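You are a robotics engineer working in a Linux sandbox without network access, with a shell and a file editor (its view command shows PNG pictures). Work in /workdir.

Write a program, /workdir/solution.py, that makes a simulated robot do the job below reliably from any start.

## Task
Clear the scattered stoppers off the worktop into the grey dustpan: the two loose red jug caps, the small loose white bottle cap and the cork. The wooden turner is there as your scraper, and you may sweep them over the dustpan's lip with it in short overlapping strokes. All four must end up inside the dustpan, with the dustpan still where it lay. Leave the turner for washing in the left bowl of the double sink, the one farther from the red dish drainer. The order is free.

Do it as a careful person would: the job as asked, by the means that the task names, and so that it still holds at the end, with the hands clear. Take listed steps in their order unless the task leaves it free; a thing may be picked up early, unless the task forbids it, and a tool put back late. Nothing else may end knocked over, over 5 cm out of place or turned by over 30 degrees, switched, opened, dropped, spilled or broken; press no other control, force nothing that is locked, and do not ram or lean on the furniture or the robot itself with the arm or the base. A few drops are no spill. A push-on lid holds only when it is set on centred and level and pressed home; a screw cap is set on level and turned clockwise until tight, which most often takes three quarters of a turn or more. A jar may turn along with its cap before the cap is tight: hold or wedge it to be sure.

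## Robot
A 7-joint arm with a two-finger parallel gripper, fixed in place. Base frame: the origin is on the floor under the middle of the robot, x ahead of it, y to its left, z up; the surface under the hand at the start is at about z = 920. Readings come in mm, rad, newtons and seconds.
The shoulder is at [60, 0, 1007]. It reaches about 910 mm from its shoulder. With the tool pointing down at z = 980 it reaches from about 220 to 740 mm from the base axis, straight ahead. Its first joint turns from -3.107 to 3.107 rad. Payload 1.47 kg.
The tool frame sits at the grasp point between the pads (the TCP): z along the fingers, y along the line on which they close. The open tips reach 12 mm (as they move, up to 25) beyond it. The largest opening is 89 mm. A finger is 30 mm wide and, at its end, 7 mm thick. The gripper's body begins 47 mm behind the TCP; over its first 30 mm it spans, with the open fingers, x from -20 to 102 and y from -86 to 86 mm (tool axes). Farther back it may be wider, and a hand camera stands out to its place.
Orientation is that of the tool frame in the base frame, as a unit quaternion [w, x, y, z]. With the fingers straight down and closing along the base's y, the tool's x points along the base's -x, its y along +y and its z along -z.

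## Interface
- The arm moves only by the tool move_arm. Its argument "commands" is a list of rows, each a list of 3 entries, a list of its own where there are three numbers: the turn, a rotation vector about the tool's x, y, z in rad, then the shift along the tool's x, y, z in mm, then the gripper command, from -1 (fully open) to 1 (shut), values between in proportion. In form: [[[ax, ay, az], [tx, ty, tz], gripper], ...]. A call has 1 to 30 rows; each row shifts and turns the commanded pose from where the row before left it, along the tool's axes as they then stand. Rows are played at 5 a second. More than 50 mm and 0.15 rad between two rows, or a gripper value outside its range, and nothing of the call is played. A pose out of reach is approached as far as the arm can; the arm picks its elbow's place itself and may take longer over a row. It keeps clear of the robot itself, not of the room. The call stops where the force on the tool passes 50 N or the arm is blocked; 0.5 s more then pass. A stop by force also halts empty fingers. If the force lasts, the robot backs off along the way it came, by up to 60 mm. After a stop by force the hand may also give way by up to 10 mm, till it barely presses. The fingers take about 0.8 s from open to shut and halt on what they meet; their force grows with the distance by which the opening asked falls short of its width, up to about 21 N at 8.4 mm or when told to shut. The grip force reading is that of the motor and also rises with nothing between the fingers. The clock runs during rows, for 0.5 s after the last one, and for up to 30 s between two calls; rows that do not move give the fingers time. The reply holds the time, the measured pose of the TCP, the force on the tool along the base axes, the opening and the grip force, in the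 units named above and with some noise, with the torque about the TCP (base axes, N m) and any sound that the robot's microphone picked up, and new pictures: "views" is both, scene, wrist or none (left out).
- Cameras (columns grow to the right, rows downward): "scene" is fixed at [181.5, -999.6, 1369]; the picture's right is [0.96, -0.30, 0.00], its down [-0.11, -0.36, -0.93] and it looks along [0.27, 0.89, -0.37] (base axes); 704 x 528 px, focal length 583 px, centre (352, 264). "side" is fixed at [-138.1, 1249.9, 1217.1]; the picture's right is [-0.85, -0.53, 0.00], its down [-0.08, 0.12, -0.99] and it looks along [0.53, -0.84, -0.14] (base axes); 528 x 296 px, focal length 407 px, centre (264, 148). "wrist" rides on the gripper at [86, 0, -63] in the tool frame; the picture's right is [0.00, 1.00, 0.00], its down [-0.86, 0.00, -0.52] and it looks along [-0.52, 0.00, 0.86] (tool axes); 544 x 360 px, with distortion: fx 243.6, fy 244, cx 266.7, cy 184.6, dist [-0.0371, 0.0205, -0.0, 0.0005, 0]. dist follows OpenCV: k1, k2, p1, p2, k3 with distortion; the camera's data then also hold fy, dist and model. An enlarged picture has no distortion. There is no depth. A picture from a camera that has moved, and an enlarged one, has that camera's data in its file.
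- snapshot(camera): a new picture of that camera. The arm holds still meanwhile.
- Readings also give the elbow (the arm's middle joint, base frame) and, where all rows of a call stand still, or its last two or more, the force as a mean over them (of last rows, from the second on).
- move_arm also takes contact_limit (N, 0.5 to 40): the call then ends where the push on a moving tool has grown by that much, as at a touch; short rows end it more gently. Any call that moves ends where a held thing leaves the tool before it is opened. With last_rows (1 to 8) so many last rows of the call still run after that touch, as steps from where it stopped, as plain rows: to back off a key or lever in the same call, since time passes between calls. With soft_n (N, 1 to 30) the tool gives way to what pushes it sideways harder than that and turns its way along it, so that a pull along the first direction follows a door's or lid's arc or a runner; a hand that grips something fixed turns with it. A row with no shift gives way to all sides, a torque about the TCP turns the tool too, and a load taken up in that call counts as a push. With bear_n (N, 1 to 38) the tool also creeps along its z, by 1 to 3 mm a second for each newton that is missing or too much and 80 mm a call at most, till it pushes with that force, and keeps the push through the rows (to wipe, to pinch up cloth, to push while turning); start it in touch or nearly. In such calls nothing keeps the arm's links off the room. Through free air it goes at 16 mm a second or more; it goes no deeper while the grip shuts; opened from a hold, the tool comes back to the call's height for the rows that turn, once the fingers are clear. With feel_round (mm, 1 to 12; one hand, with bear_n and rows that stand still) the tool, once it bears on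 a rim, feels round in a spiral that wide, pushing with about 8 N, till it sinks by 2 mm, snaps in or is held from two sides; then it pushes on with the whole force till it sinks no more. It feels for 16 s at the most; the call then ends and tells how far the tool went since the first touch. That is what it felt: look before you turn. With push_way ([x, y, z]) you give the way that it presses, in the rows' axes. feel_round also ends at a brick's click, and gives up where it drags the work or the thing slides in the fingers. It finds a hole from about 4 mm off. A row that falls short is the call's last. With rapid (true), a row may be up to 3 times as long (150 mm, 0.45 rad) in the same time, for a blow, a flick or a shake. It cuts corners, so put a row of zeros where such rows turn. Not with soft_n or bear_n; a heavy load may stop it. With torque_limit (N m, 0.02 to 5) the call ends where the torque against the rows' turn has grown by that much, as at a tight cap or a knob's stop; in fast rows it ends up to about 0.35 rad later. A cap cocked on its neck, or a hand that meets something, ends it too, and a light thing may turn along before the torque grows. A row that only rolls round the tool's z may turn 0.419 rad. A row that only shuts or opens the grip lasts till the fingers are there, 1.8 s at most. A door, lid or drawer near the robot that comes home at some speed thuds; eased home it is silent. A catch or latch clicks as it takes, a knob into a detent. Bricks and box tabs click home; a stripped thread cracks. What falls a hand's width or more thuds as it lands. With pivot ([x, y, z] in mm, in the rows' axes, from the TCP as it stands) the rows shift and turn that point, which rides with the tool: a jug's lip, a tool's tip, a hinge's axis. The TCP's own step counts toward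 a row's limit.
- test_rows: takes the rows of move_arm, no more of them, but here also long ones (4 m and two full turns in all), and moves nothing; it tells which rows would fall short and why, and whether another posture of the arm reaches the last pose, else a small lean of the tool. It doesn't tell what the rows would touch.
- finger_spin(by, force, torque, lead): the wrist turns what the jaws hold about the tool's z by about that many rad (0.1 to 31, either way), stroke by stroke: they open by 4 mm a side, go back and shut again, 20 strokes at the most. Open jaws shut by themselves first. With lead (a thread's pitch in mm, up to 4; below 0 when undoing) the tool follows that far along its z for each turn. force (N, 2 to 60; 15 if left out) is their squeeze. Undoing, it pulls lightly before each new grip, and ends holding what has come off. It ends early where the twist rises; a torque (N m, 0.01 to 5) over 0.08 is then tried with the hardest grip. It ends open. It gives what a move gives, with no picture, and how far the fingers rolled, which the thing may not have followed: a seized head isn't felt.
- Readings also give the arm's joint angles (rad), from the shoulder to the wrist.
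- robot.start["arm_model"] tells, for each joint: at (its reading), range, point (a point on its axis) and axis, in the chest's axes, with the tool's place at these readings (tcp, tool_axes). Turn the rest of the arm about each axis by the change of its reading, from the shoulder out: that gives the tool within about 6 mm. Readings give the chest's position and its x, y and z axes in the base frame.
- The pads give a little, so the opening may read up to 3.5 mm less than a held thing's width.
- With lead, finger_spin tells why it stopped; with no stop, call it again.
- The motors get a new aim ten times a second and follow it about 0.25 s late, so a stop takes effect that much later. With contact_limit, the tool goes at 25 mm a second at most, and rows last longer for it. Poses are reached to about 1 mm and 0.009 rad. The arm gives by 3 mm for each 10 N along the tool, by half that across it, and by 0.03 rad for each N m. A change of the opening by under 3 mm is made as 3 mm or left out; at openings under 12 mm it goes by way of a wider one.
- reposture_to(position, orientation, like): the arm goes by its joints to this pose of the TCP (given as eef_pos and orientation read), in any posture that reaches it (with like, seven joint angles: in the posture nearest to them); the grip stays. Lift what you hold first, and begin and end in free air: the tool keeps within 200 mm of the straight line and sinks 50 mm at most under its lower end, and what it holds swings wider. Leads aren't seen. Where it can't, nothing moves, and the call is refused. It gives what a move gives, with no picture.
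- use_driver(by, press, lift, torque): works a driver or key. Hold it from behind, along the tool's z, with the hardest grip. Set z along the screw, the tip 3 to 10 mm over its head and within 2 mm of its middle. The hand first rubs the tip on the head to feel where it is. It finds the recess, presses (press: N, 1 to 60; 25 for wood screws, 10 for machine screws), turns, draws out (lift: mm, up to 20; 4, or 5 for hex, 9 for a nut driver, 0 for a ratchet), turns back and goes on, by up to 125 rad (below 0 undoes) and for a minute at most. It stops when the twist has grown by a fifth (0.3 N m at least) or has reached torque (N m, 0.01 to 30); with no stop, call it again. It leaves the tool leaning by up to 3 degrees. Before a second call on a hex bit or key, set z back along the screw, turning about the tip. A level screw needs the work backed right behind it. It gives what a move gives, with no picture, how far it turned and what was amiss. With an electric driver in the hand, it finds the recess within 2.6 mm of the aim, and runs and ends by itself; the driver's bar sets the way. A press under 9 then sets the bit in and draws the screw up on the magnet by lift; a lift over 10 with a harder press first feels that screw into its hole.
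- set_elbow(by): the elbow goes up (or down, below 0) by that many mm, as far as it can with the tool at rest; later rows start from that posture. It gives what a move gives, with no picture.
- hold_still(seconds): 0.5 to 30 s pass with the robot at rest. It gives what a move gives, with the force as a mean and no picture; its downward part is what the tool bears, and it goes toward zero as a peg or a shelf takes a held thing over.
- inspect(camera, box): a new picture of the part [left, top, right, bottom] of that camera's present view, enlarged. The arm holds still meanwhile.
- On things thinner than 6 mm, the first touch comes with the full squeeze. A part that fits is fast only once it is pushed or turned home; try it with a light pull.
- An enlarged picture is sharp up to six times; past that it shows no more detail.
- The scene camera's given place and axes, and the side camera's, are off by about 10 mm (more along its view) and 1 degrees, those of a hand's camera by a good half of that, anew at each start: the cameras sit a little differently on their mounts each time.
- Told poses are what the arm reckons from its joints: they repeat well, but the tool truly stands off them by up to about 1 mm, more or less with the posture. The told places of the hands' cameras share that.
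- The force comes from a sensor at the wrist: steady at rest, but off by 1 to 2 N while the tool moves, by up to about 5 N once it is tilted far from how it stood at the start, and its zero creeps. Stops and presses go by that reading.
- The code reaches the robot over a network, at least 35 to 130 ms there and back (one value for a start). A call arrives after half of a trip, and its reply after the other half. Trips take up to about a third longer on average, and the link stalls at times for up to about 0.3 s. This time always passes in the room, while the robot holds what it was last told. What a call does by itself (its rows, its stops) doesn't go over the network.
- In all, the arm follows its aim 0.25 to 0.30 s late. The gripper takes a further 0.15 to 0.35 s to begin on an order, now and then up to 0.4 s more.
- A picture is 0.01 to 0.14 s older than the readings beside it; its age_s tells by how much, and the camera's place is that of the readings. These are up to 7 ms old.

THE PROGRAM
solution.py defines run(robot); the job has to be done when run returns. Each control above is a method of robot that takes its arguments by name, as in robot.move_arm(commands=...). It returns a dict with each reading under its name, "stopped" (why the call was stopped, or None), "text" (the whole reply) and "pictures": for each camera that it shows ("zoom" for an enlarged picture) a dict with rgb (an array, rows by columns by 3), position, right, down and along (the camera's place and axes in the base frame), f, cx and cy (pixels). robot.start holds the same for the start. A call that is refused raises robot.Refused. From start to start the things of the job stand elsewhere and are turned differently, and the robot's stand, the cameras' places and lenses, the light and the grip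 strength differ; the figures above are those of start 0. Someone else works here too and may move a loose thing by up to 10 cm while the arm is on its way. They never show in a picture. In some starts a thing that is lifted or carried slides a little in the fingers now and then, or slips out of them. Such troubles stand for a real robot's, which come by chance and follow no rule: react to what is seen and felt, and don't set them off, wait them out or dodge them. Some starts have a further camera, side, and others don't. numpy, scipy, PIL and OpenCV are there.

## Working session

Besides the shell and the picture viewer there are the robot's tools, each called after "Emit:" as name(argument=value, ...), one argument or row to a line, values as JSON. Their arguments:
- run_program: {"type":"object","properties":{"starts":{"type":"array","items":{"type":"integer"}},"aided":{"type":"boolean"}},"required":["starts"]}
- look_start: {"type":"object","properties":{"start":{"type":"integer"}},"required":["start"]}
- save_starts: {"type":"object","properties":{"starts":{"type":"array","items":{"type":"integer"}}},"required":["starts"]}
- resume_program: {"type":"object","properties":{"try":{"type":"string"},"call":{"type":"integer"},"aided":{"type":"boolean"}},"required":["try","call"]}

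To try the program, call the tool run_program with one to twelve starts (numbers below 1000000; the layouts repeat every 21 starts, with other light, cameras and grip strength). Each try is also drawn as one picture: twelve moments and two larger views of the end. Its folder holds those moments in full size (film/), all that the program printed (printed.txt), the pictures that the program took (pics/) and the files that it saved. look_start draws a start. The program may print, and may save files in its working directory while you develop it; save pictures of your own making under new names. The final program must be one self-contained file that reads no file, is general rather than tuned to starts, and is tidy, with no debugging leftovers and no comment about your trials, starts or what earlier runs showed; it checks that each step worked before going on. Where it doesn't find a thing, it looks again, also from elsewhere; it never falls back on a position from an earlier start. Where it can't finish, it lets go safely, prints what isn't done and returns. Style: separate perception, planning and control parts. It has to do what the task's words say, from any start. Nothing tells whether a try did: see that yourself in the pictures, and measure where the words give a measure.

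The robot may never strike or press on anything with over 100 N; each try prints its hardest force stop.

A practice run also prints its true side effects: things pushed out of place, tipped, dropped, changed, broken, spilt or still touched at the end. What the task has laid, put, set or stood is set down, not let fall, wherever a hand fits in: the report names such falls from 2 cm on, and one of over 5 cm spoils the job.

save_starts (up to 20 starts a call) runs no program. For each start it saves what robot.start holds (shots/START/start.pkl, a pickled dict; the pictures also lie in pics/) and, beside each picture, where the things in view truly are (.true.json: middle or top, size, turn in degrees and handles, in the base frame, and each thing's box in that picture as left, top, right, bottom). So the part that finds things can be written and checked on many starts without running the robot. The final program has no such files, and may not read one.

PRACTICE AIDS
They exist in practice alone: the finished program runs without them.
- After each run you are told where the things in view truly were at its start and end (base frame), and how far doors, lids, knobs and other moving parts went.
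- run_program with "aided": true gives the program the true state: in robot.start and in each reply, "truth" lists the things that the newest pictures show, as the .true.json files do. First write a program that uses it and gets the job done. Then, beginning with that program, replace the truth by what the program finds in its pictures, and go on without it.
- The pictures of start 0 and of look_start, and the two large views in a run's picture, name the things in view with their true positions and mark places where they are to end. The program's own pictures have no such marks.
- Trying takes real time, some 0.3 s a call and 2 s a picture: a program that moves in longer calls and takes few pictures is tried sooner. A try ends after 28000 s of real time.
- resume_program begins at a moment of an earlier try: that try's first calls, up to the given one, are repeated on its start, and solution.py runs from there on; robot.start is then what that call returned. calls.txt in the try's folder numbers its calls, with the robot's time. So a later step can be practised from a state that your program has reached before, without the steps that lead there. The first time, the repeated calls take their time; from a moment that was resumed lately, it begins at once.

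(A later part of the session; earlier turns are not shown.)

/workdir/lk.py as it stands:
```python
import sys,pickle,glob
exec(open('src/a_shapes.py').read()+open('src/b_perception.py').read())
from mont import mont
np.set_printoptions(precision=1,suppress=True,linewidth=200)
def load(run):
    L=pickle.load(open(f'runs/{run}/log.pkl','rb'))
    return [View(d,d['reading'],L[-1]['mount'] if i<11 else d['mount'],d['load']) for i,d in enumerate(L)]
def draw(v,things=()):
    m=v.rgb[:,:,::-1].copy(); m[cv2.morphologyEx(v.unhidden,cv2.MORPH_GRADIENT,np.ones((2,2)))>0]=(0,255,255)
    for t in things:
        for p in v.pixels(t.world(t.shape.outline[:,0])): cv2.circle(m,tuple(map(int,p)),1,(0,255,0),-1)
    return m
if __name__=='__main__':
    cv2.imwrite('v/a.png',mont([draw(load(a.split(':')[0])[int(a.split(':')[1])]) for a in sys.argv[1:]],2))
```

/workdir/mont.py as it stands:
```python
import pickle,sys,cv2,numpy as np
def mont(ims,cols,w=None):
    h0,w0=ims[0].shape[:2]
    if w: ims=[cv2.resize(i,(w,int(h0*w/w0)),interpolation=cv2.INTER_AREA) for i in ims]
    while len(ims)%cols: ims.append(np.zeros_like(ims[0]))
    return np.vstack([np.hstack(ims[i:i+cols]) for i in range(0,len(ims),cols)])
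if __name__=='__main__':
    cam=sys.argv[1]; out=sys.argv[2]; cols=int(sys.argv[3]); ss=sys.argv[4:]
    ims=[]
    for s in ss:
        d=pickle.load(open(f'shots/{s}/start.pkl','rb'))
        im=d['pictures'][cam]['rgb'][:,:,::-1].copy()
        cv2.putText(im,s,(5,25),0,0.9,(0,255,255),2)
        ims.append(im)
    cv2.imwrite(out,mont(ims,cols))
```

Emit:
run_program(
  starts=[4,5,6,7,8,9,10,11],
)

```text
start 4: the program ran to its end; ended at 303 s after 185 calls; force stops 0; side effects: none; picture: runs/021_start4/film.png
truly, at the start (base frame, mm): lid middle [390.0, 200.0, 927.0], turned -90.0 degrees; dustpan middle [476.0, 460.0, 952.0], turned -25.0 degrees; lid middle [500.0, 130.0, 927.0], turned -90.0 degrees; lid middle [370.0, 90.0, 928.0], turned -90.0 degrees; bottle cork middle [491.0, 246.0, 935.0], turned -178.0 degrees; wooden turner middle [531.0, -76.0, 923.0], turned -70.0 degrees; left sink bowl top [592.0, -379.0, 705.0], turned -90.0 degrees
truly, at the end (base frame, mm): lid middle [518.0, 397.0, 931.0], turned -80.0 degrees; dustpan middle [476.0, 460.0, 952.0], turned -25.0 degrees; lid middle [529.0, 476.0, 931.0], turned -61.0 degrees; lid middle [467.0, 400.0, 932.0], turned -100.0 degrees; bottle cork middle [577.0, 495.0, 939.0], turned 176.0 degrees; wooden turner middle [575.0, -377.0, 708.0], turned -45.0 degrees; left sink bowl top [592.0, -379.0, 705.0], turned -90.0 degrees
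truly, parts that move: spray bottle trigger turns from 0 (shut) to 20 (open) degrees: -0 at the start, -0 to -0 on the way, -0 at the end; cutlery cupboard right drawer slides from 0 (shut) to 420 (open) mm: 0 at the start, 0 to 0 on the way, 0 at the end; cutlery cupboard left drawer slides from 0 (shut) to 420 (open) mm: 0 at the start, 0 to 0 on the way, 0 at the end; tap spout turns from 0 (shut) to 80 (open) degrees: 0 at the start, 0 to 0 on the way, 0 at the end; tap lever turns from 0 (shut) to 28 (open) degrees: 0 at the start, 0 to 0 on the way, 0 at the end
Setback: the dustpan is not where it was expected.
Setback: the dustpan is out of sight.
Setback: the dustpan is out of sight.
Setback: the white cap was put back.
Done: the stoppers are in the dustpan and the turner is in the left sink bowl.

start 5: the program ran to its end; ended at 743 s after 450 calls; force stops 0; side effects: dustpan was pushed out of place; picture: runs/021_start5/film.png
truly, at the start (base frame, mm): lid middle [170.0, 453.0, 927.0], turned -45.0 degrees; dustpan middle [27.0, 718.0, 952.0], turned 141.0 degrees; lid middle [297.0, 481.0, 927.0], turned -45.0 degrees; lid middle [233.0, 361.0, 928.0], turned -45.0 degrees; bottle cork middle [402.0, 557.0, 935.0], turned 87.0 degrees; wooden turner middle [460.0, 375.0, 923.0], turned -54.0 degrees; left sink bowl top [722.0, 187.0, 705.0], turned -45.0 degrees; cutlery cupboard right drawer middle [235.0, 499.0, 765.0], slid to 0.0 (shut 0.0, open 420.0)
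truly, at the end (base frame, mm): lid middle [76.0, 732.0, 931.0], turned -19.0 degrees; dustpan middle [117.0, 694.0, 952.0], turned 155.0 degrees; lid middle [47.0, 663.0, 931.0], turned 6.0 degrees; lid middle [101.0, 789.0, 932.0], turned 65.0 degrees; bottle cork middle [375.0, 572.0, 935.0], turned 90.0 degrees; wooden turner middle [693.0, 185.0, 708.0], turned 0.0 degrees; left sink bowl top [722.0, 187.0, 705.0], turned -45.0 degrees
truly, parts that move: cutlery cupboard right drawer slides from 0 (shut) to 420 (open) mm: 0 at the start, 0 to 0 on the way, 0 at the end; tap spout turns from 0 (shut) to 80 (open) degrees: 0 at the start, 0 to 0 on the way, 0 at the end; sink cupboard left door turns from 0 (shut) to 105 (open) degrees: 0 at the start, 0 to 0 on the way, 0 at the end; tap lever turns from 0 (shut) to 28 (open) degrees: 0 at the start, 0 to 0 on the way, 0 at the end
Setback: the arm did not get through: the held thing left the tool; the commanded pose is now the measured one.
Setback: the red cap slipped out of the fingers.
Setback: the red cap has moved.
Setback: the dustpan is not where it was expected.
Setback: the dustpan is out of sight.
Setback: the dustpan is out of sight.
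Setback: the white cap was put back.
Setback: the arm did not get through: the held thing left the tool; the commanded pose is now the measured one.
Setback: the white cap slipped out of the fingers.
Setback: the white cap has moved.
Setback: the cork did not get down to its place.
Setback: the cork did not get down to its place.
Setback: the cork did not get down to its place.
Setback: the cork was put back.
Setback: the dustpan is not where it was expected.
Setback: the dustpan is out of sight.
Setback: the dustpan is out of sight.
Setback: the cork did not get down to its place.
Setback: the red cap is not where it was expected.
Setback: the white cap is not where it was expected.
Setback: the dustpan is not where it was expected.
Setback: the dustpan is out of sight.
Setback: the dustpan is out of sight.
Setback: the cork was put back.
Setback: the arm did not get through: the held thing left the tool; the commanded pose is now the measured one.
Setback: the cork slipped out of the fingers.
Setback: the cork has moved.
Setback: the dustpan is not where it was expected.
Setback: the dustpan is out of sight.
Setback: the dustpan is out of sight.
Setback: the cork was put back.
Setback: the dustpan is not where it was expected.
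Setback: the dustpan is out of sight.
Setback: the dustpan is out of sight.
Setback: the cork was put back.
Not done: the red cap is not in the dustpan.
Not done: the red cap is not in the dustpan.
Not done: the white cap is not in the dustpan.
Not done: the cork is not in the dustpan.

start 6: the program ran to its end; ended at 305 s after 186 calls; force stops 0; side effects: none; picture: runs/021_start6/film.png
truly, at the start (base frame, mm): lid middle [170.0, 453.0, 927.0], turned -45.0 degrees; dustpan middle [89.0, 770.0, 952.0], turned -44.0 degrees; lid middle [297.0, 481.0, 927.0], turned -45.0 degrees; lid middle [233.0, 361.0, 928.0], turned -45.0 degrees; bottle cork middle [389.0, 656.0, 935.0], turned 124.0 degrees; wooden turner middle [254.0, 218.0, 923.0], turned 41.0 degrees; left sink bowl top [722.0, 187.0, 705.0], turned -45.0 degrees
truly, at the end (base frame, mm): lid middle [92.0, 663.0, 931.0], turned -74.0 degrees; dustpan middle [89.0, 770.0, 952.0], turned -44.0 degrees; lid middle [126.0, 716.0, 931.0], turned -24.0 degrees; lid middle [161.0, 753.0, 932.0], turned -47.0 degrees; bottle cork middle [55.0, 725.0, 938.0], turned -167.0 degrees; wooden turner middle [692.0, 156.0, 708.0], turned 1.0 degrees
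truly, parts that move: cutlery cupboard right drawer slides from 0 (shut) to 420 (open) mm: 0 at the start, 0 to 0 on the way, 0 at the end; cutlery cupboard left drawer slides from 0 (shut) to 420 (open) mm: 0 at the start, 0 to 0 on the way, 0 at the end; spray bottle trigger turns from 0 (shut) to 20 (open) degrees: -0 at the start, -0 to -0 on the way, -0 at the end; tap spout turns from 0 (shut) to 80 (open) degrees: 0 at the start, 0 to 0 on the way, 0 at the end; tap lever turns from 0 (shut) to 28 (open) degrees: 0 at the start, 0 to 0 on the way, 0 at the end; sink cupboard left door turns from 0 (shut) to 105 (open) degrees: 0 at the start, 0 to 0 on the way, 0 at the end
Setback: the dustpan is not where it was expected.
Setback: the dustpan is out of sight.
Setback: the dustpan is out of sight.
Setback: the cork was put back.
Done: the stoppers are in the dustpan and the turner is in the left sink bowl.

start 7: the program ran to its end; ended at 486 s after 303 calls; force stops 0; side effects: none; picture: runs/021_start7/film.png
truly, at the start (base frame, mm): lid middle [170.0, 453.0, 927.0], turned -45.0 degrees; dustpan middle [12.0, 728.0, 952.0], turned -104.0 degrees; lid middle [297.0, 481.0, 927.0], turned -45.0 degrees; lid middle [233.0, 361.0, 928.0], turned -45.0 degrees; bottle cork middle [105.0, 491.0, 935.0], turned 105.0 degrees; wooden turner middle [541.0, 448.0, 923.0], turned 134.0 degrees; left sink bowl top [722.0, 187.0, 705.0], turned -45.0 degrees
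truly, at the end (base frame, mm): lid middle [33.0, 657.0, 931.0], turned -66.0 degrees; dustpan middle [12.0, 728.0, 952.0], turned -104.0 degrees; lid middle [299.0, 481.0, 927.0], turned -44.0 degrees; lid middle [233.0, 361.0, 928.0], turned -45.0 degrees; bottle cork middle [105.0, 491.0, 935.0], turned 105.0 degrees; wooden turner middle [541.0, 448.0, 923.0], turned 134.0 degrees; left sink bowl top [722.0, 187.0, 705.0], turned -45.0 degrees
truly, parts that move: cutlery cupboard right drawer slides from 0 (shut) to 420 (open) mm: 0 at the start, 0 to 0 on the way, 0 at the end; cutlery cupboard left drawer slides from 0 (shut) to 420 (open) mm: 0 at the start, 0 to 0 on the way, 0 at the end; tap spout turns from 0 (shut) to 80 (open) degrees: 0 at the start, 0 to 0 on the way, 0 at the end
Setback: the dustpan is not where it was expected.
Setback: the dustpan is out of sight.
Setback: the dustpan is out of sight.
Setback: the red cap was put back.
Setback: the dustpan is not where it was expected.
Setback: the dustpan is out of sight.
Setback: the dustpan is out of sight.
Setback: the red cap was put back.
Setback: the dustpan is not where it was expected.
Setback: the dustpan is out of sight.
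Setback: the dustpan is out of sight.
Setback: the red cap was put back.
Setback: the dustpan is not where it was expected.
Setback: the dustpan is out of sight.
Setback: the dustpan is out of sight.
Setback: the red cap was put back.
Setback: the dustpan is not where it was expected.
Setback: the dustpan is out of sight.
Setback: the dustpan is out of sight.
Setback: the red cap was put back.
Setback: the dustpan is not where it was expected.
Setback: the dustpan is out of sight.
Setback: the dustpan is out of sight.
Setback: the red cap was put back.
Not done: the red cap is not in the dustpan.
Not done: the red cap is not in the dustpan.
Not done: the white cap is not in the dustpan.
Not done: the cork is not in the dustpan.
Not done: the turner is not in the left sink bowl.

start 8: the program ran to its end; ended at 295 s after 180 calls; force stops 0; side effects: none; picture: runs/021_start8/film.png
truly, at the start (base frame, mm): lid middle [440.0, 200.0, 927.0], turned -90.0 degrees; dustpan middle [466.0, 490.0, 952.0], turned -178.0 degrees; lid middle [550.0, 130.0, 927.0], turned -90.0 degrees; lid middle [420.0, 90.0, 928.0], turned -90.0 degrees; bottle cork middle [695.0, 430.0, 935.0], turned 84.0 degrees; wooden turner middle [694.0, -69.0, 923.0], turned 164.0 degrees; left sink bowl top [643.0, -379.0, 705.0], turned -90.0 degrees
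truly, at the end (base frame, mm): lid middle [399.0, 526.0, 931.0], turned -61.0 degrees; dustpan middle [466.0, 490.0, 952.0], turned -178.0 degrees; lid middle [400.0, 451.0, 931.0], turned -51.0 degrees; lid middle [445.0, 547.0, 932.0], turned -69.0 degrees; bottle cork middle [459.0, 429.0, 938.0], turned 47.0 degrees; wooden turner middle [604.0, -382.0, 708.0], turned 149.0 degrees
truly, parts that move: cutlery cupboard right drawer slides from 0 (shut) to 420 (open) mm: 0 at the start, 0 to 0 on the way, 0 at the end; cutlery cupboard left drawer slides from 0 (shut) to 420 (open) mm: 0 at the start, 0 to 0 on the way, 0 at the end; spray bottle trigger turns from 0 (shut) to 20 (open) degrees: -0 at the start, -0 to -0 on the way, -0 at the end; tap spout turns from 0 (shut) to 80 (open) degrees: 0 at the start, 0 to 0 on the way, 0 at the end; sink cupboard left door turns from 0 (shut) to 105 (open) degrees: 0 at the start, 0 to 0 on the way, 0 at the end; tap lever turns from 0 (shut) to 28 (open) degrees: 0 at the start, 0 to 0 on the way, 0 at the end
Setback: the fingers did not get round the cork.
Setback: the cork is not where it was expected.
Done: the stoppers are in the dustpan and the turner is in the left sink bowl.

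start 9: the program ran to its end; ended at 516 s after 308 calls; force stops 0; side effects: none; picture: runs/021_start9/film.png
truly, at the start (base frame, mm): lid middle [390.0, 250.0, 927.0], turned -90.0 degrees; dustpan middle [339.0, 559.0, 952.0], turned 90.0 degrees; lid middle [500.0, 180.0, 927.0], turned -90.0 degrees; lid middle [370.0, 140.0, 928.0], turned -90.0 degrees; bottle cork middle [678.0, 72.0, 935.0], turned -47.0 degrees; wooden turner middle [389.0, 55.0, 923.0], turned -95.0 degrees
truly, at the end (base frame, mm): lid middle [301.0, 624.0, 931.0], turned -59.0 degrees; dustpan middle [339.0, 559.0, 952.0], turned 90.0 degrees; lid middle [506.0, 174.0, 927.0], turned -87.0 degrees; lid middle [370.0, 140.0, 928.0], turned -90.0 degrees; bottle cork middle [678.0, 72.0, 935.0], turned -47.0 degrees; wooden turner middle [389.0, 55.0, 923.0], turned -95.0 degrees; left sink bowl top [592.0, -329.0, 705.0], turned -90.0 degrees; dish liquid bottle middle [751.0, -91.0, 1044.0], turned 5.0 degrees; scouring sponge middle [845.0, 252.0, 991.0]
truly, parts that move: tap spout turns from 0 (shut) to 80 (open) degrees: 0 at the start, 0 to 0 on the way, 0 at the end; cutlery cupboard right drawer slides from 0 (shut) to 420 (open) mm: 0 at the start, 0 to 0 on the way, 0 at the end
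Setback: the dustpan is not where it was expected.
Setback: the dustpan is out of sight.
Setback: the dustpan is out of sight.
Setback: the red cap was put back.
Setback: the dustpan is not where it was expected.
Setback: the dustpan is out of sight.
Setback: the dustpan is out of sight.
Setback: the red cap was put back.
Setback: the dustpan is not where it was expected.
Setback: the dustpan is out of sight.
Setback: the dustpan is out of sight.
Setback: the red cap was put back.
Setback: the dustpan is not where it was expected.
Setback: the dustpan is out of sight.
Setback: the dustpan is out of sight.
Setback: the red cap was put back.
Setback: the dustpan is not where it was expected.
Setback: the dustpan is out of sight.
Setback: the dustpan is out of sight.
Setback: the red cap was put back.
Setback: the dustpan is not where it was expected.
Setback: the dustpan is out of sight.
Setback: the dustpan is out of sight.
Setback: the red cap was put back.
Not done: the red cap is not in the dustpan.
Not done: the red cap is not in the dustpan.
Not done: the white cap is not in the dustpan.
Not done: the cork is not in the dustpan.
Not done: the turner is not in the left sink bowl.

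start 10: the program ran to its end; ended at 506 s after 312 calls; force stops 0; side effects: none; picture: runs/021_start10/film.png
truly, at the start (base frame, mm): lid middle [440.0, 200.0, 927.0], turned -90.0 degrees; dustpan middle [424.0, 518.0, 952.0], turned 91.0 degrees; lid middle [550.0, 130.0, 927.0], turned -90.0 degrees; lid middle [420.0, 90.0, 928.0], turned -90.0 degrees; bottle cork middle [702.0, 395.0, 935.0], turned -7.0 degrees; wooden turner middle [608.0, -105.0, 923.0], turned -129.0 degrees; left sink bowl top [642.0, -379.0, 705.0], turned -90.0 degrees
truly, at the end (base frame, mm): lid middle [385.0, 583.0, 931.0], turned -56.0 degrees; dustpan middle [424.0, 518.0, 952.0], turned 91.0 degrees; lid middle [553.0, 120.0, 927.0], turned -89.0 degrees; lid middle [420.0, 90.0, 928.0], turned -90.0 degrees; bottle cork middle [702.0, 395.0, 935.0], turned -7.0 degrees; wooden turner middle [608.0, -105.0, 923.0], turned -129.0 degrees; left sink bowl top [642.0, -379.0, 705.0], turned -90.0 degrees
truly, parts that move: cutlery cupboard right drawer slides from 0 (shut) to 420 (open) mm: 0 at the start, 0 to 0 on the way, 0 at the end; cutlery cupboard left drawer slides from 0 (shut) to 420 (open) mm: 0 at the start, 0 to 0 on the way, 0 at the end; spray bottle trigger turns from 0 (shut) to 20 (open) degrees: -0 at the start, -0 to -0 on the way, -0 at the end; tap spout turns from 0 (shut) to 80 (open) degrees: 0 at the start, 0 to 0 on the way, 0 at the end
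Setback: the dustpan is not where it was expected.
Setback: the dustpan is out of sight.
Setback: the dustpan is out of sight.
Setback: the red cap was put back.
Setback: the dustpan is not where it was expected.
Setback: the dustpan is out of sight.
Setback: the dustpan is out of sight.
Setback: the red cap was put back.
Setback: the dustpan is not where it was expected.
Setback: the dustpan is out of sight.
Setback: the dustpan is out of sight.
Setback: the red cap was put back.
Setback: the dustpan is not where it was expected.
Setback: the dustpan is out of sight.
Setback: the dustpan is out of sight.
Setback: the red cap was put back.
Setback: the dustpan is not where it was expected.
Setback: the dustpan is out of sight.
Setback: the dustpan is out of sight.
Setback: the red cap was put back.
Setback: the dustpan is not where it was expected.
Setback: the dustpan is out of sight.
Setback: the dustpan is out of sight.
Setback: the red cap was put back.
Not done: the red cap is not in the dustpan.
Not done: the red cap is not in the dustpan.
Not done: the white cap is not in the dustpan.
Not done: the cork is not in the dustpan.
Not done: the turner is not in the left sink bowl.

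start 11: the program ran to its end; ended at 235 s after 140 calls; force stops 0; side effects: none; picture: runs/021_start11/film.png
truly, at the start (base frame, mm): lid middle [523.0, -99.0, 927.0], turned -135.0 degrees; dustpan middle [834.0, 126.0, 952.0], turned 53.0 degrees; lid middle [552.0, -226.0, 927.0], turned -135.0 degrees; lid middle [431.0, -163.0, 928.0], turned -135.0 degrees; bottle cork middle [680.0, -351.0, 935.0], turned 50.0 degrees; wooden turner middle [396.0, -429.0, 923.0], turned -152.0 degrees; left sink bowl top [257.0, -651.0, 705.0], turned -135.0 degrees
truly, at the end (base frame, mm): lid middle [836.0, 194.0, 931.0], turned -110.0 degrees; dustpan middle [834.0, 126.0, 952.0], turned 53.0 degrees; lid middle [897.0, 179.0, 931.0], turned -99.0 degrees; lid middle [793.0, 165.0, 931.0], turned -14.0 degrees; bottle cork middle [868.0, 140.0, 939.0], turned 109.0 degrees; wooden turner middle [256.0, -624.0, 708.0], turned -89.0 degrees
truly, parts that move: cutlery cupboard right drawer slides from 0 (shut) to 420 (open) mm: 0 at the start, 0 to 0 on the way, 0 at the end; cutlery cupboard left drawer slides from 0 (shut) to 420 (open) mm: 0 at the start, 0 to 0 on the way, 0 at the end; spray bottle trigger turns from 0 (shut) to 20 (open) degrees: -0 at the start, -0 to -0 on the way, -0 at the end; tap spout turns from 0 (shut) to 80 (open) degrees: 0 at the start, 0 to 0 on the way, 0 at the end; tap lever turns from 0 (shut) to 28 (open) degrees: 0 at the start, 0 to 0 on the way, 0 at the end
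Done: the stoppers are in the dustpan and the turner is in the left sink bowl.
```

```bash
cd /workdir; cat > brief.py <<'EOF'
import sys,glob,re
for d in sorted(glob.glob('runs/%s_*'%sys.argv[1]),key=lambda d:int(d.split('start')[1])):
    out=[]
    for l in open(d+'/out.txt'):
        m=re.match(r'  lower (\w).* L(\d+) lee (\d+) h (\S+) .* w (\S+) t (\S+)',l)
        if m:
            held=float(m[5])<45.3 and not(m[1]=='t' and float(m[5])>30)
            if held: out.append('%s/L%s/lee%s/h%s/w%s'%m.groups()[:5])
            elif not(-6.5<float(m[4])<-1.5 or m[1]=='t' and float(m[4])<-7): out.append('TAKE:%s h%s'%(m[1],m[4]))
        elif l.startswith('SETBACK'): out.append('['+l[8:].strip().replace('the arm did not get through: ','').replace('; the commanded pose is now the measured one','')+']')
        elif l.startswith('survey'): out.append('SURVEY')
        elif l.startswith('  STOP'): out.append('STOP:'+l[7:60].strip())
        elif l.startswith('  SWING') and 'None' not in l[:14] and 'left the tool' not in l: out.append(l.strip()[:150])
        elif l.startswith('review'):
            m=re.match(r'review (#\d+) (\w+)\((-?\d+),(-?\d+).*-> \w+\((-?\d+),(-?\d+)\S* (\S+)',l)
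            dd=((int(m[3])-int(m[5]))**2+(int(m[4])-int(m[6]))**2)**.5
            if dd>6 or float(m[7])<(.6 if m[2]=='dus' else .85): out.append('(%s %s d%.0f %s)'%(m[1],m[2],dd,m[7]))
    print(d.split('_')[1],' '.join(out))
EOF
python3 brief.py 021
```

```text
start4 SURVEY r/L0/lee16/h4.1/w44.8 r/L0/lee16/h4.0/w44.4 [#18 the dustpan is not where it was expected t 125.7] [#18 the dustpan is out of sight t 128.2] [#18 the dustpan is out of sight t 129.0] w/L0/lee16/h-0.4/w31.1 [#18 the white cap was put back t 143.8] SURVEY w/L0/lee12/h3.2/w31.1 c/L10/lee11/h4.4/w23.3 t/L0/lee16/h-0.1/w19.6
start5 SURVEY r/L10/lee16/h3.4/w44.1 [#14 the held thing left the tool t 103.4] [#14 the red cap slipped out of the fingers t 104.3] (#15 red d48 0.98) [#15 the red cap has moved t 107.5] [#17 the dustpan is not where it was expected t 129.3] [#17 the dustpan is out of sight t 131.3] [#17 the dustpan is out of sight t 132.2] w/L10/lee16/h-0.2/w31.1 [#17 the white cap was put back t 148.4] SURVEY r/L20/lee14/h3.4/w44.1 [#32 the held thing left the tool t 241.3] [#32 the white cap slipped out of the fingers t 242.1] (#33 whi d70 0.99) [#33 the white cap has moved t 247.9] c/L35/lee10/h13.0/w22.4 [#35 the cork did not get down to its place t 278.4] c/L35/lee14/h13.1/w22.4 [#36 the cork did not get down to its place t 287.7] c/L35/lee14/h14.9/w22.4 [#37 the cork did not get down to its place t 296.1] c/L35/lee16/h11.0/w22.4 [#37 the cork was put back t 310.6] SURVEY w/L35/lee13/h4.7/w31.1 [#53 the dustpan is not where it was expected t 407.5] [#53 the dustpan is out of sight t 410.7] [#53 the dustpan is out of sight t 411.6] STOP:stopped in row 2: the held thing left the tool; the c c/L0/lee16/h34.2/w0.0 [#53 the cork did not get down to its place t 416.6] SURVEY [#65 the red cap is not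 where it was expected t 467.0] [#66 the white cap is not where it was expected t 469.6] [#69 the dustpan is not where it was expected t 518.0] [#69 the dustpan is out of sight t 520.0] [#69 the dustpan is out of sight t 520.9] c/L0/lee16/h4.4/w22.8 [#69 the cork was put back t 532.8] SURVEY [#81 the held thing left the tool t 594.2] [#81 the cork slipped out of the fingers t 595.0] (#82 cor d48 0.97) [#82 the cork has moved t 600.1] t/L0/lee16/h-0.3/w19.6 [#86 the dustpan is not where it was expected t 649.0] [#86 the dustpan is out of sight t 651.4] [#86 the dustpan is out of sight t 652.3] c/L0/lee16/h0.6/w23.4 [#86 the cork was put back t 665.0] SURVEY [#99 the dustpan is not where it was expected t 725.8] [#99 the dustpan is out of sight t 727.9] [#99 the dustpan is out of sight t 728.8] c/L0/lee16/h2.4/w23.1 [#99 the cork was put back t 740.9]
start6 SURVEY r/L0/lee16/h4.3/w44.8 r/L10/lee16/h4.5/w44.8 w/L20/lee16/h4.3/w31.2 [#21 the dustpan is not where it was expected t 153.2] [#21 the dustpan is out of sight t 155.9] [#21 the dustpan is out of sight t 156.7] c/L20/lee16/h-0.0/w23.2 [#21 the cork was put back t 172.5] SURVEY c/L20/lee14/h3.6/w23.2 t/L0/lee16/h0.0/w19.6
start7 SURVEY [#12 the dustpan is not where it was expected t 69.2] [#12 the dustpan is out of sight t 71.3] [#12 the dustpan is out of sight t 72.1] r/L0/lee16/h-0.5/w44.9 [#12 the red cap was put back t 85.0] SURVEY [#25 the dustpan is not where it was expected t 145.5] [#25 the dustpan is out of sight t 147.8] [#25 the dustpan is out of sight t 148.7] r/L0/lee16/h-0.4/w44.9 [#25 the red cap was put back t 161.3] SURVEY [#38 the dustpan is not where it was expected t 219.2] [#38 the dustpan is out of sight t 221.2] [#38 the dustpan is out of sight t 222.0] r/L0/lee16/h-0.3/w44.4 [#38 the red cap was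 put back t 234.6] SURVEY r/L0/lee16/h3.4/w44.9 [#54 the dustpan is not where it was expected t 323.6] [#54 the dustpan is out of sight t 325.6] [#54 the dustpan is out of sight t 326.4] r/L0/lee16/h-0.2/w44.9 [#54 the red cap was put back t 340.5] SURVEY [#67 the dustpan is not where it was expected t 394.6] [#67 the dustpan is out of sight t 396.9] [#67 the dustpan is out of sight t 397.8] r/L0/lee16/h-0.5/w44.4 [#67 the red cap was put back t 410.2] SURVEY [#80 the dustpan is not where it was expected t 468.0] [#80 the dustpan is out of sight t 470.4] [#80 the dustpan is out of sight t 471.2] r/L0/lee16/h-0.5/w44.4 [#80 the red cap was put back t 484.1]
start8 SURVEY r/L0/lee16/h3.9/w44.8 r/L0/lee16/h4.5/w44.0 w/L10/lee15/h4.3/w31.2 [#20 the fingers did not get round the cork t 146.1] [#21 the cork is not where it was expected t 147.4] SURVEY (#33 cor d8 0.87) (#34 dus d8 0.84) c/L35/lee16/h3.4/w23.6 (#36 tur d8 0.96) t/L15/lee16/h-0.2/w20.0 (#38 tur d7 0.98)
start9 SURVEY r/L0/lee15/h4.1/w43.9 [#15 the dustpan is not where it was expected t 104.2] [#15 the dustpan is out of sight t 106.9] [#15 the dustpan is out of sight t 107.8] r/L0/lee16/h-0.3/w44.9 [#15 the red cap was put back t 122.7] SURVEY [#28 the dustpan is not where it was expected t 184.0] [#28 the dustpan is out of sight t 186.0] [#28 the dustpan is out of sight t 186.9] r/L0/lee16/h0.0/w44.9 [#28 the red cap was put back t 200.0] SURVEY [#41 the dustpan is not where it was expected t 262.4] [#41 the dustpan is out of sight t 264.9] [#41 the dustpan is out of sight t 265.8] r/L0/lee16/h-0.1/w44.9 [#41 the red cap was put back t 278.9] SURVEY [#54 the dustpan is not where it was expected t 338.4] [#54 the dustpan is out of sight t 341.0] [#54 the dustpan is out of sight t 341.9] r/L0/lee16/h-0.3/w44.9 [#54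 the red cap was put back t 355.1] SURVEY [#67 the dustpan is not where it was expected t 417.1] [#67 the dustpan is out of sight t 419.7] [#67 the dustpan is out of sight t 420.6] r/L0/lee16/h-0.3/w44.9 [#67 the red cap was put back t 435.3] SURVEY [#80 the dustpan is not where it was expected t 496.4] [#80 the dustpan is out of sight t 499.7] [#80 the dustpan is out of sight t 500.6] r/L0/lee16/h0.1/w44.9 [#80 the red cap was put back t 513.8]
start10 SURVEY r/L0/lee16/h4.4/w44.7 [#15 the dustpan is not where it was expected t 101.9] [#15 the dustpan is out of sight t 104.7] [#15 the dustpan is out of sight t 105.5] r/L0/lee16/h0.0/w43.9 [#15 the red cap was put back t 119.5] SURVEY [#28 the dustpan is not where it was expected t 178.3] [#28 the dustpan is out of sight t 180.8] [#28 the dustpan is out of sight t 181.6] r/L0/lee16/h0.1/w43.7 [#28 the red cap was put back t 194.2] SURVEY [#41 the dustpan is not where it was expected t 255.8] [#41 the dustpan is out of sight t 258.2] [#41 the dustpan is out of sight t 259.1] r/L0/lee16/h0.2/w43.9 [#41 the red cap was put back t 273.1] SURVEY [#54 the dustpan is not where it was expected t 333.9] [#54 the dustpan is out of sight t 336.1] [#54 the dustpan is out of sight t 337.0] r/L0/lee16/h0.3/w43.9 [#54 the red cap was put back t 351.2] SURVEY [#67 the dustpan is not where it was expected t 411.4] [#67 the dustpan is out of sight t 414.0] [#67 the dustpan is out of sight t 414.8] r/L0/lee16/h0.2/w43.9 [#67 the red cap was put back t 429.0] SURVEY [#80 the dustpan is not where it was expected t 486.8] [#80 the dustpan is out of sight t 489.2] [#80 the dustpan is out of sight t 490.1] r/L0/lee16/h0.3/w43.9 [#80 the red cap was put back t 503.9]
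start11 SURVEY r/L25/lee13/h4.5/w44.4 r/L40/lee12/h5.1/w44.7 w/L20/lee7/h4.4/w31.6 c/L30/lee4/h3.9/w23.2 t/L0/lee16/h0.2/w19.7
```

```bash
cd /workdir; export OMP_NUM_THREADS=1; python3 lk.py 021_start4:18 021_start5:17 021_start6:21 021_start7:12 021_start9:15 021_start10:15; grep -E "^review|^survey|SETB|lower" runs/021_start5/out.txt | cut -c1-170 | sed -n 1,62p
```

```text
survey lef(721,183,45) 0.82 dus(25,718,140) 0.87 red(297,481) 0.95 red(170,452) 0.94 whi(234,360) 0.96 cor(403,557) 0.90 tur(461,375,36) 0.95 sin(588,180) 0.94
review #11 red(297,481) 0.95 -> red(297,480) 0.99 | red(170,452) 0.94 whi(234,360) 0.97 cor(403,554) 0.65
  lower red cap L10 lee 16 h -5.4 dxy [-0.3 -0.1] F [0.0, -0.3, 1.3] w 70.7 t 62.4 
review #12 dus(25,718,140) 0.87 -> dus(25,716,141) 0.85 |
  lower red cap L10 lee 16 h 3.4 dxy [ 0.6 -0. ] F [0.3, -0.1, 1.0] w 44.1 t 79.6 
review #13 red(-51,705) 1.00 -> red(-50,701) 0.97 |
review #14 red(170,452) 0.94 -> red(170,452) 1.00 | whi(234,360) 0.97
  lower red cap L20 lee 16 h -5.5 dxy [0.  0.1] F [0.7, -0.9, 3.8] w 71.0 t 96.6 NO TOUCH
SETBACK #14 the arm did not get through: the held thing left the tool; the commanded pose is now the measured one t 103.4
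SETBACK #14 the red cap slipped out of the fingers t 104.3
review #15 red(130,569) 1.00 -> red(141,522) 0.98 | whi(234,360) 0.97
SETBACK #15 the red cap has moved t 107.5
review #16 whi(234,360) 0.97 -> whi(235,360) 0.98 | red(141,523) 0.99
  lower white cap L10 lee 16 h -3.5 dxy [0.4 0.2] F [-0.2, -0.2, 1.4] w 58.1 t 120.5 
SETBACK #17 the dustpan is not where it was expected t 129.3
SETBACK #17 the dustpan is out of sight t 131.3
SETBACK #17 the dustpan is out of sight t 132.2
  lower white cap L10 lee 16 h -0.2 dxy [ 0.4 -0.2] F [-0.3, -0.2, 1.0] w 31.1 t 143.0 
SETBACK #17 the white cap was put back t 148.4
survey lef(721,183,45) 0.82 dus(23,720,141) 0.86 red(139,524) 0.96 red(-56,707) 0.95 whi(236,361) 0.94 cor(403,559) 0.89 tur(461,376,36) 0.94 sin(590,181) 0.94
review #29 red(139,524) 0.96 -> red(140,524) 0.99 | whi(236,361) 0.94
  lower red cap L20 lee 16 h -5.2 dxy [0.  0.4] F [0.2, 0.1, 1.3] w 70.7 t 201.3 
review #30 dus(23,720,141) 0.86 -> dus(25,719,141) 0.90 | red(-56,707) 0.95
  lower red cap L20 lee 14 h 3.4 dxy [-0.1  0. ] F [0.2, 0.1, 1.2] w 44.1 t 216.0 
review #31 red(-3,767) 1.00 -> red(-3,765) 0.99 | red(-53,703) 0.96
review #32 whi(236,361) 0.94 -> whi(237,361) 1.00 |
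  lower white cap L35 lee 16 h -3.2 dxy [-0.8  0.5] F [0.4, -0.1, 1.4] w 58.1 t 234.3 
SETBACK #32 the arm did not get through: the held thing left the tool; the commanded pose is now the measured one t 241.3
SETBACK #32 the white cap slipped out of the fingers t 242.1
review #33 whi(177,491) 1.00 -> whi(239,524) 0.99 | cor(403,559) 0.89
SETBACK #33 the white cap has moved t 247.9
review #34 cor(403,559) 0.89 -> cor(403,558) 0.96 | whi(239,524) 0.99
  lower cork L35 lee 16 h -2.4 dxy [-0.5 -0.6] F [0.3, 0.0, 1.6] w 50.4 t 262.9 
review #35 dus(25,719,141) 0.90 -> dus(26,720,141) 0.92 | red(-3,765) 0.99 red(-53,703) 0.96
  lower cork L35 lee 10 h 13.0 dxy [ 0.5 -0.7] F [0.6, -0.1, 1.7] w 22.4 t 276.4 
SETBACK #35 the cork did not get down to its place t 278.4
review #36 dus(26,720,141) 0.92 -> dus(25,719,141) 0.92 | red(-3,765) 0.99 red(-53,703) 0.96
  lower cork L35 lee 14 h 13.1 dxy [-0.2  0.2] F [0.5, -0.1, 1.4] w 22.4 t 285.9 
SETBACK #36 the cork did not get down to its place t 287.7
review #37 dus(25,719,141) 0.92 -> dus(26,720,141) 0.92 | red(-3,765) 0.99 red(-53,703) 0.96
  lower cork L35 lee 14 h 14.9 dxy [-0.5 -0.1] F [0.6, -0.1, 1.5] w 22.4 t 294.2 
SETBACK #37 the cork did not get down to its place t 296.1
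  lower cork L35 lee 16 h 11.0 dxy [0.2 0. ] F [0.4, -0.1, 1.4] w 22.4 t 304.9 
SETBACK #37 the cork was put back t 310.6
survey lef(721,183,45) 0.82 dus(24,718,140) 0.85 red(-6,767) 0.96 red(-54,706) 0.95 whi(239,523) 0.97 cor(403,557) 0.90 tur(461,375,36) 0.95 sin(588,181) 0.94
review #49 whi(239,523) 0.97 -> whi(239,523) 1.00 | cor(403,557) 0.97
  lower white cap L35 lee 16 h -3.1 dxy [0.7 0.3] F [0.5, -0.4, 1.5] w 58.1 t 361.2 
review #50 dus(24,718,140) 0.85 -> dus(26,718,141) 0.93 | red(-6,767) 0.96 red(-54,706) 0.95
  lower white cap L35 lee 13 h 4.7 dxy [-0.4  0.9] F [0.6, -0.2, 1.6] w 31.1 t 378.3 
review #51 whi(24,817) 1.00 -> whi(24,818) 1.00 | red(-3,764) 0.99 red(-52,702) 0.81
review #52 cor(403,557) 0.97 -> cor(403,556) 0.97 |
  lower cork L0 lee 16 h -2.5 dxy [0.4 0.1] F [-0.2, -0.7, 0.9] w 49.7 t 396.4 
SETBACK #53 the dustpan is not where it was expected t 407.5
SETBACK #53 the dustpan is out of sight t 410.7
SETBACK #53 the dustpan is out of sight t 411.6
  lower cork L0 lee 16 h 34.2 dxy [-0.4 -0.7] F [0.0, -0.3, 0.3] w 0.0 t 415.3 
SETBACK #53 the cork did not get down to its place t 416.6
survey lef(721,183,45) 0.82 dus(114,691,155) 0.83 red(-50,703) 0.99 red(-1,765) 0.99 red(44,662) 0.95 red(73,732) 0.95 whi(24,818) 1.00 whi(99,788) 0.97 cor(408,552) 0.88
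SETBACK #65 the red cap is not where it was expected t 467.0
SETBACK #66 the white cap is not where it was expected t 469.6
review #67 tur(459,374,36) 0.95 -> tur(459,374,36) 0.97 | cor(408,552) 0.95
  lower turner L0 lee 16 h -2.0 dxy [0.2 0.5] F [0.1, -0.7, 0.9] w 45.8 t 479.7 
```

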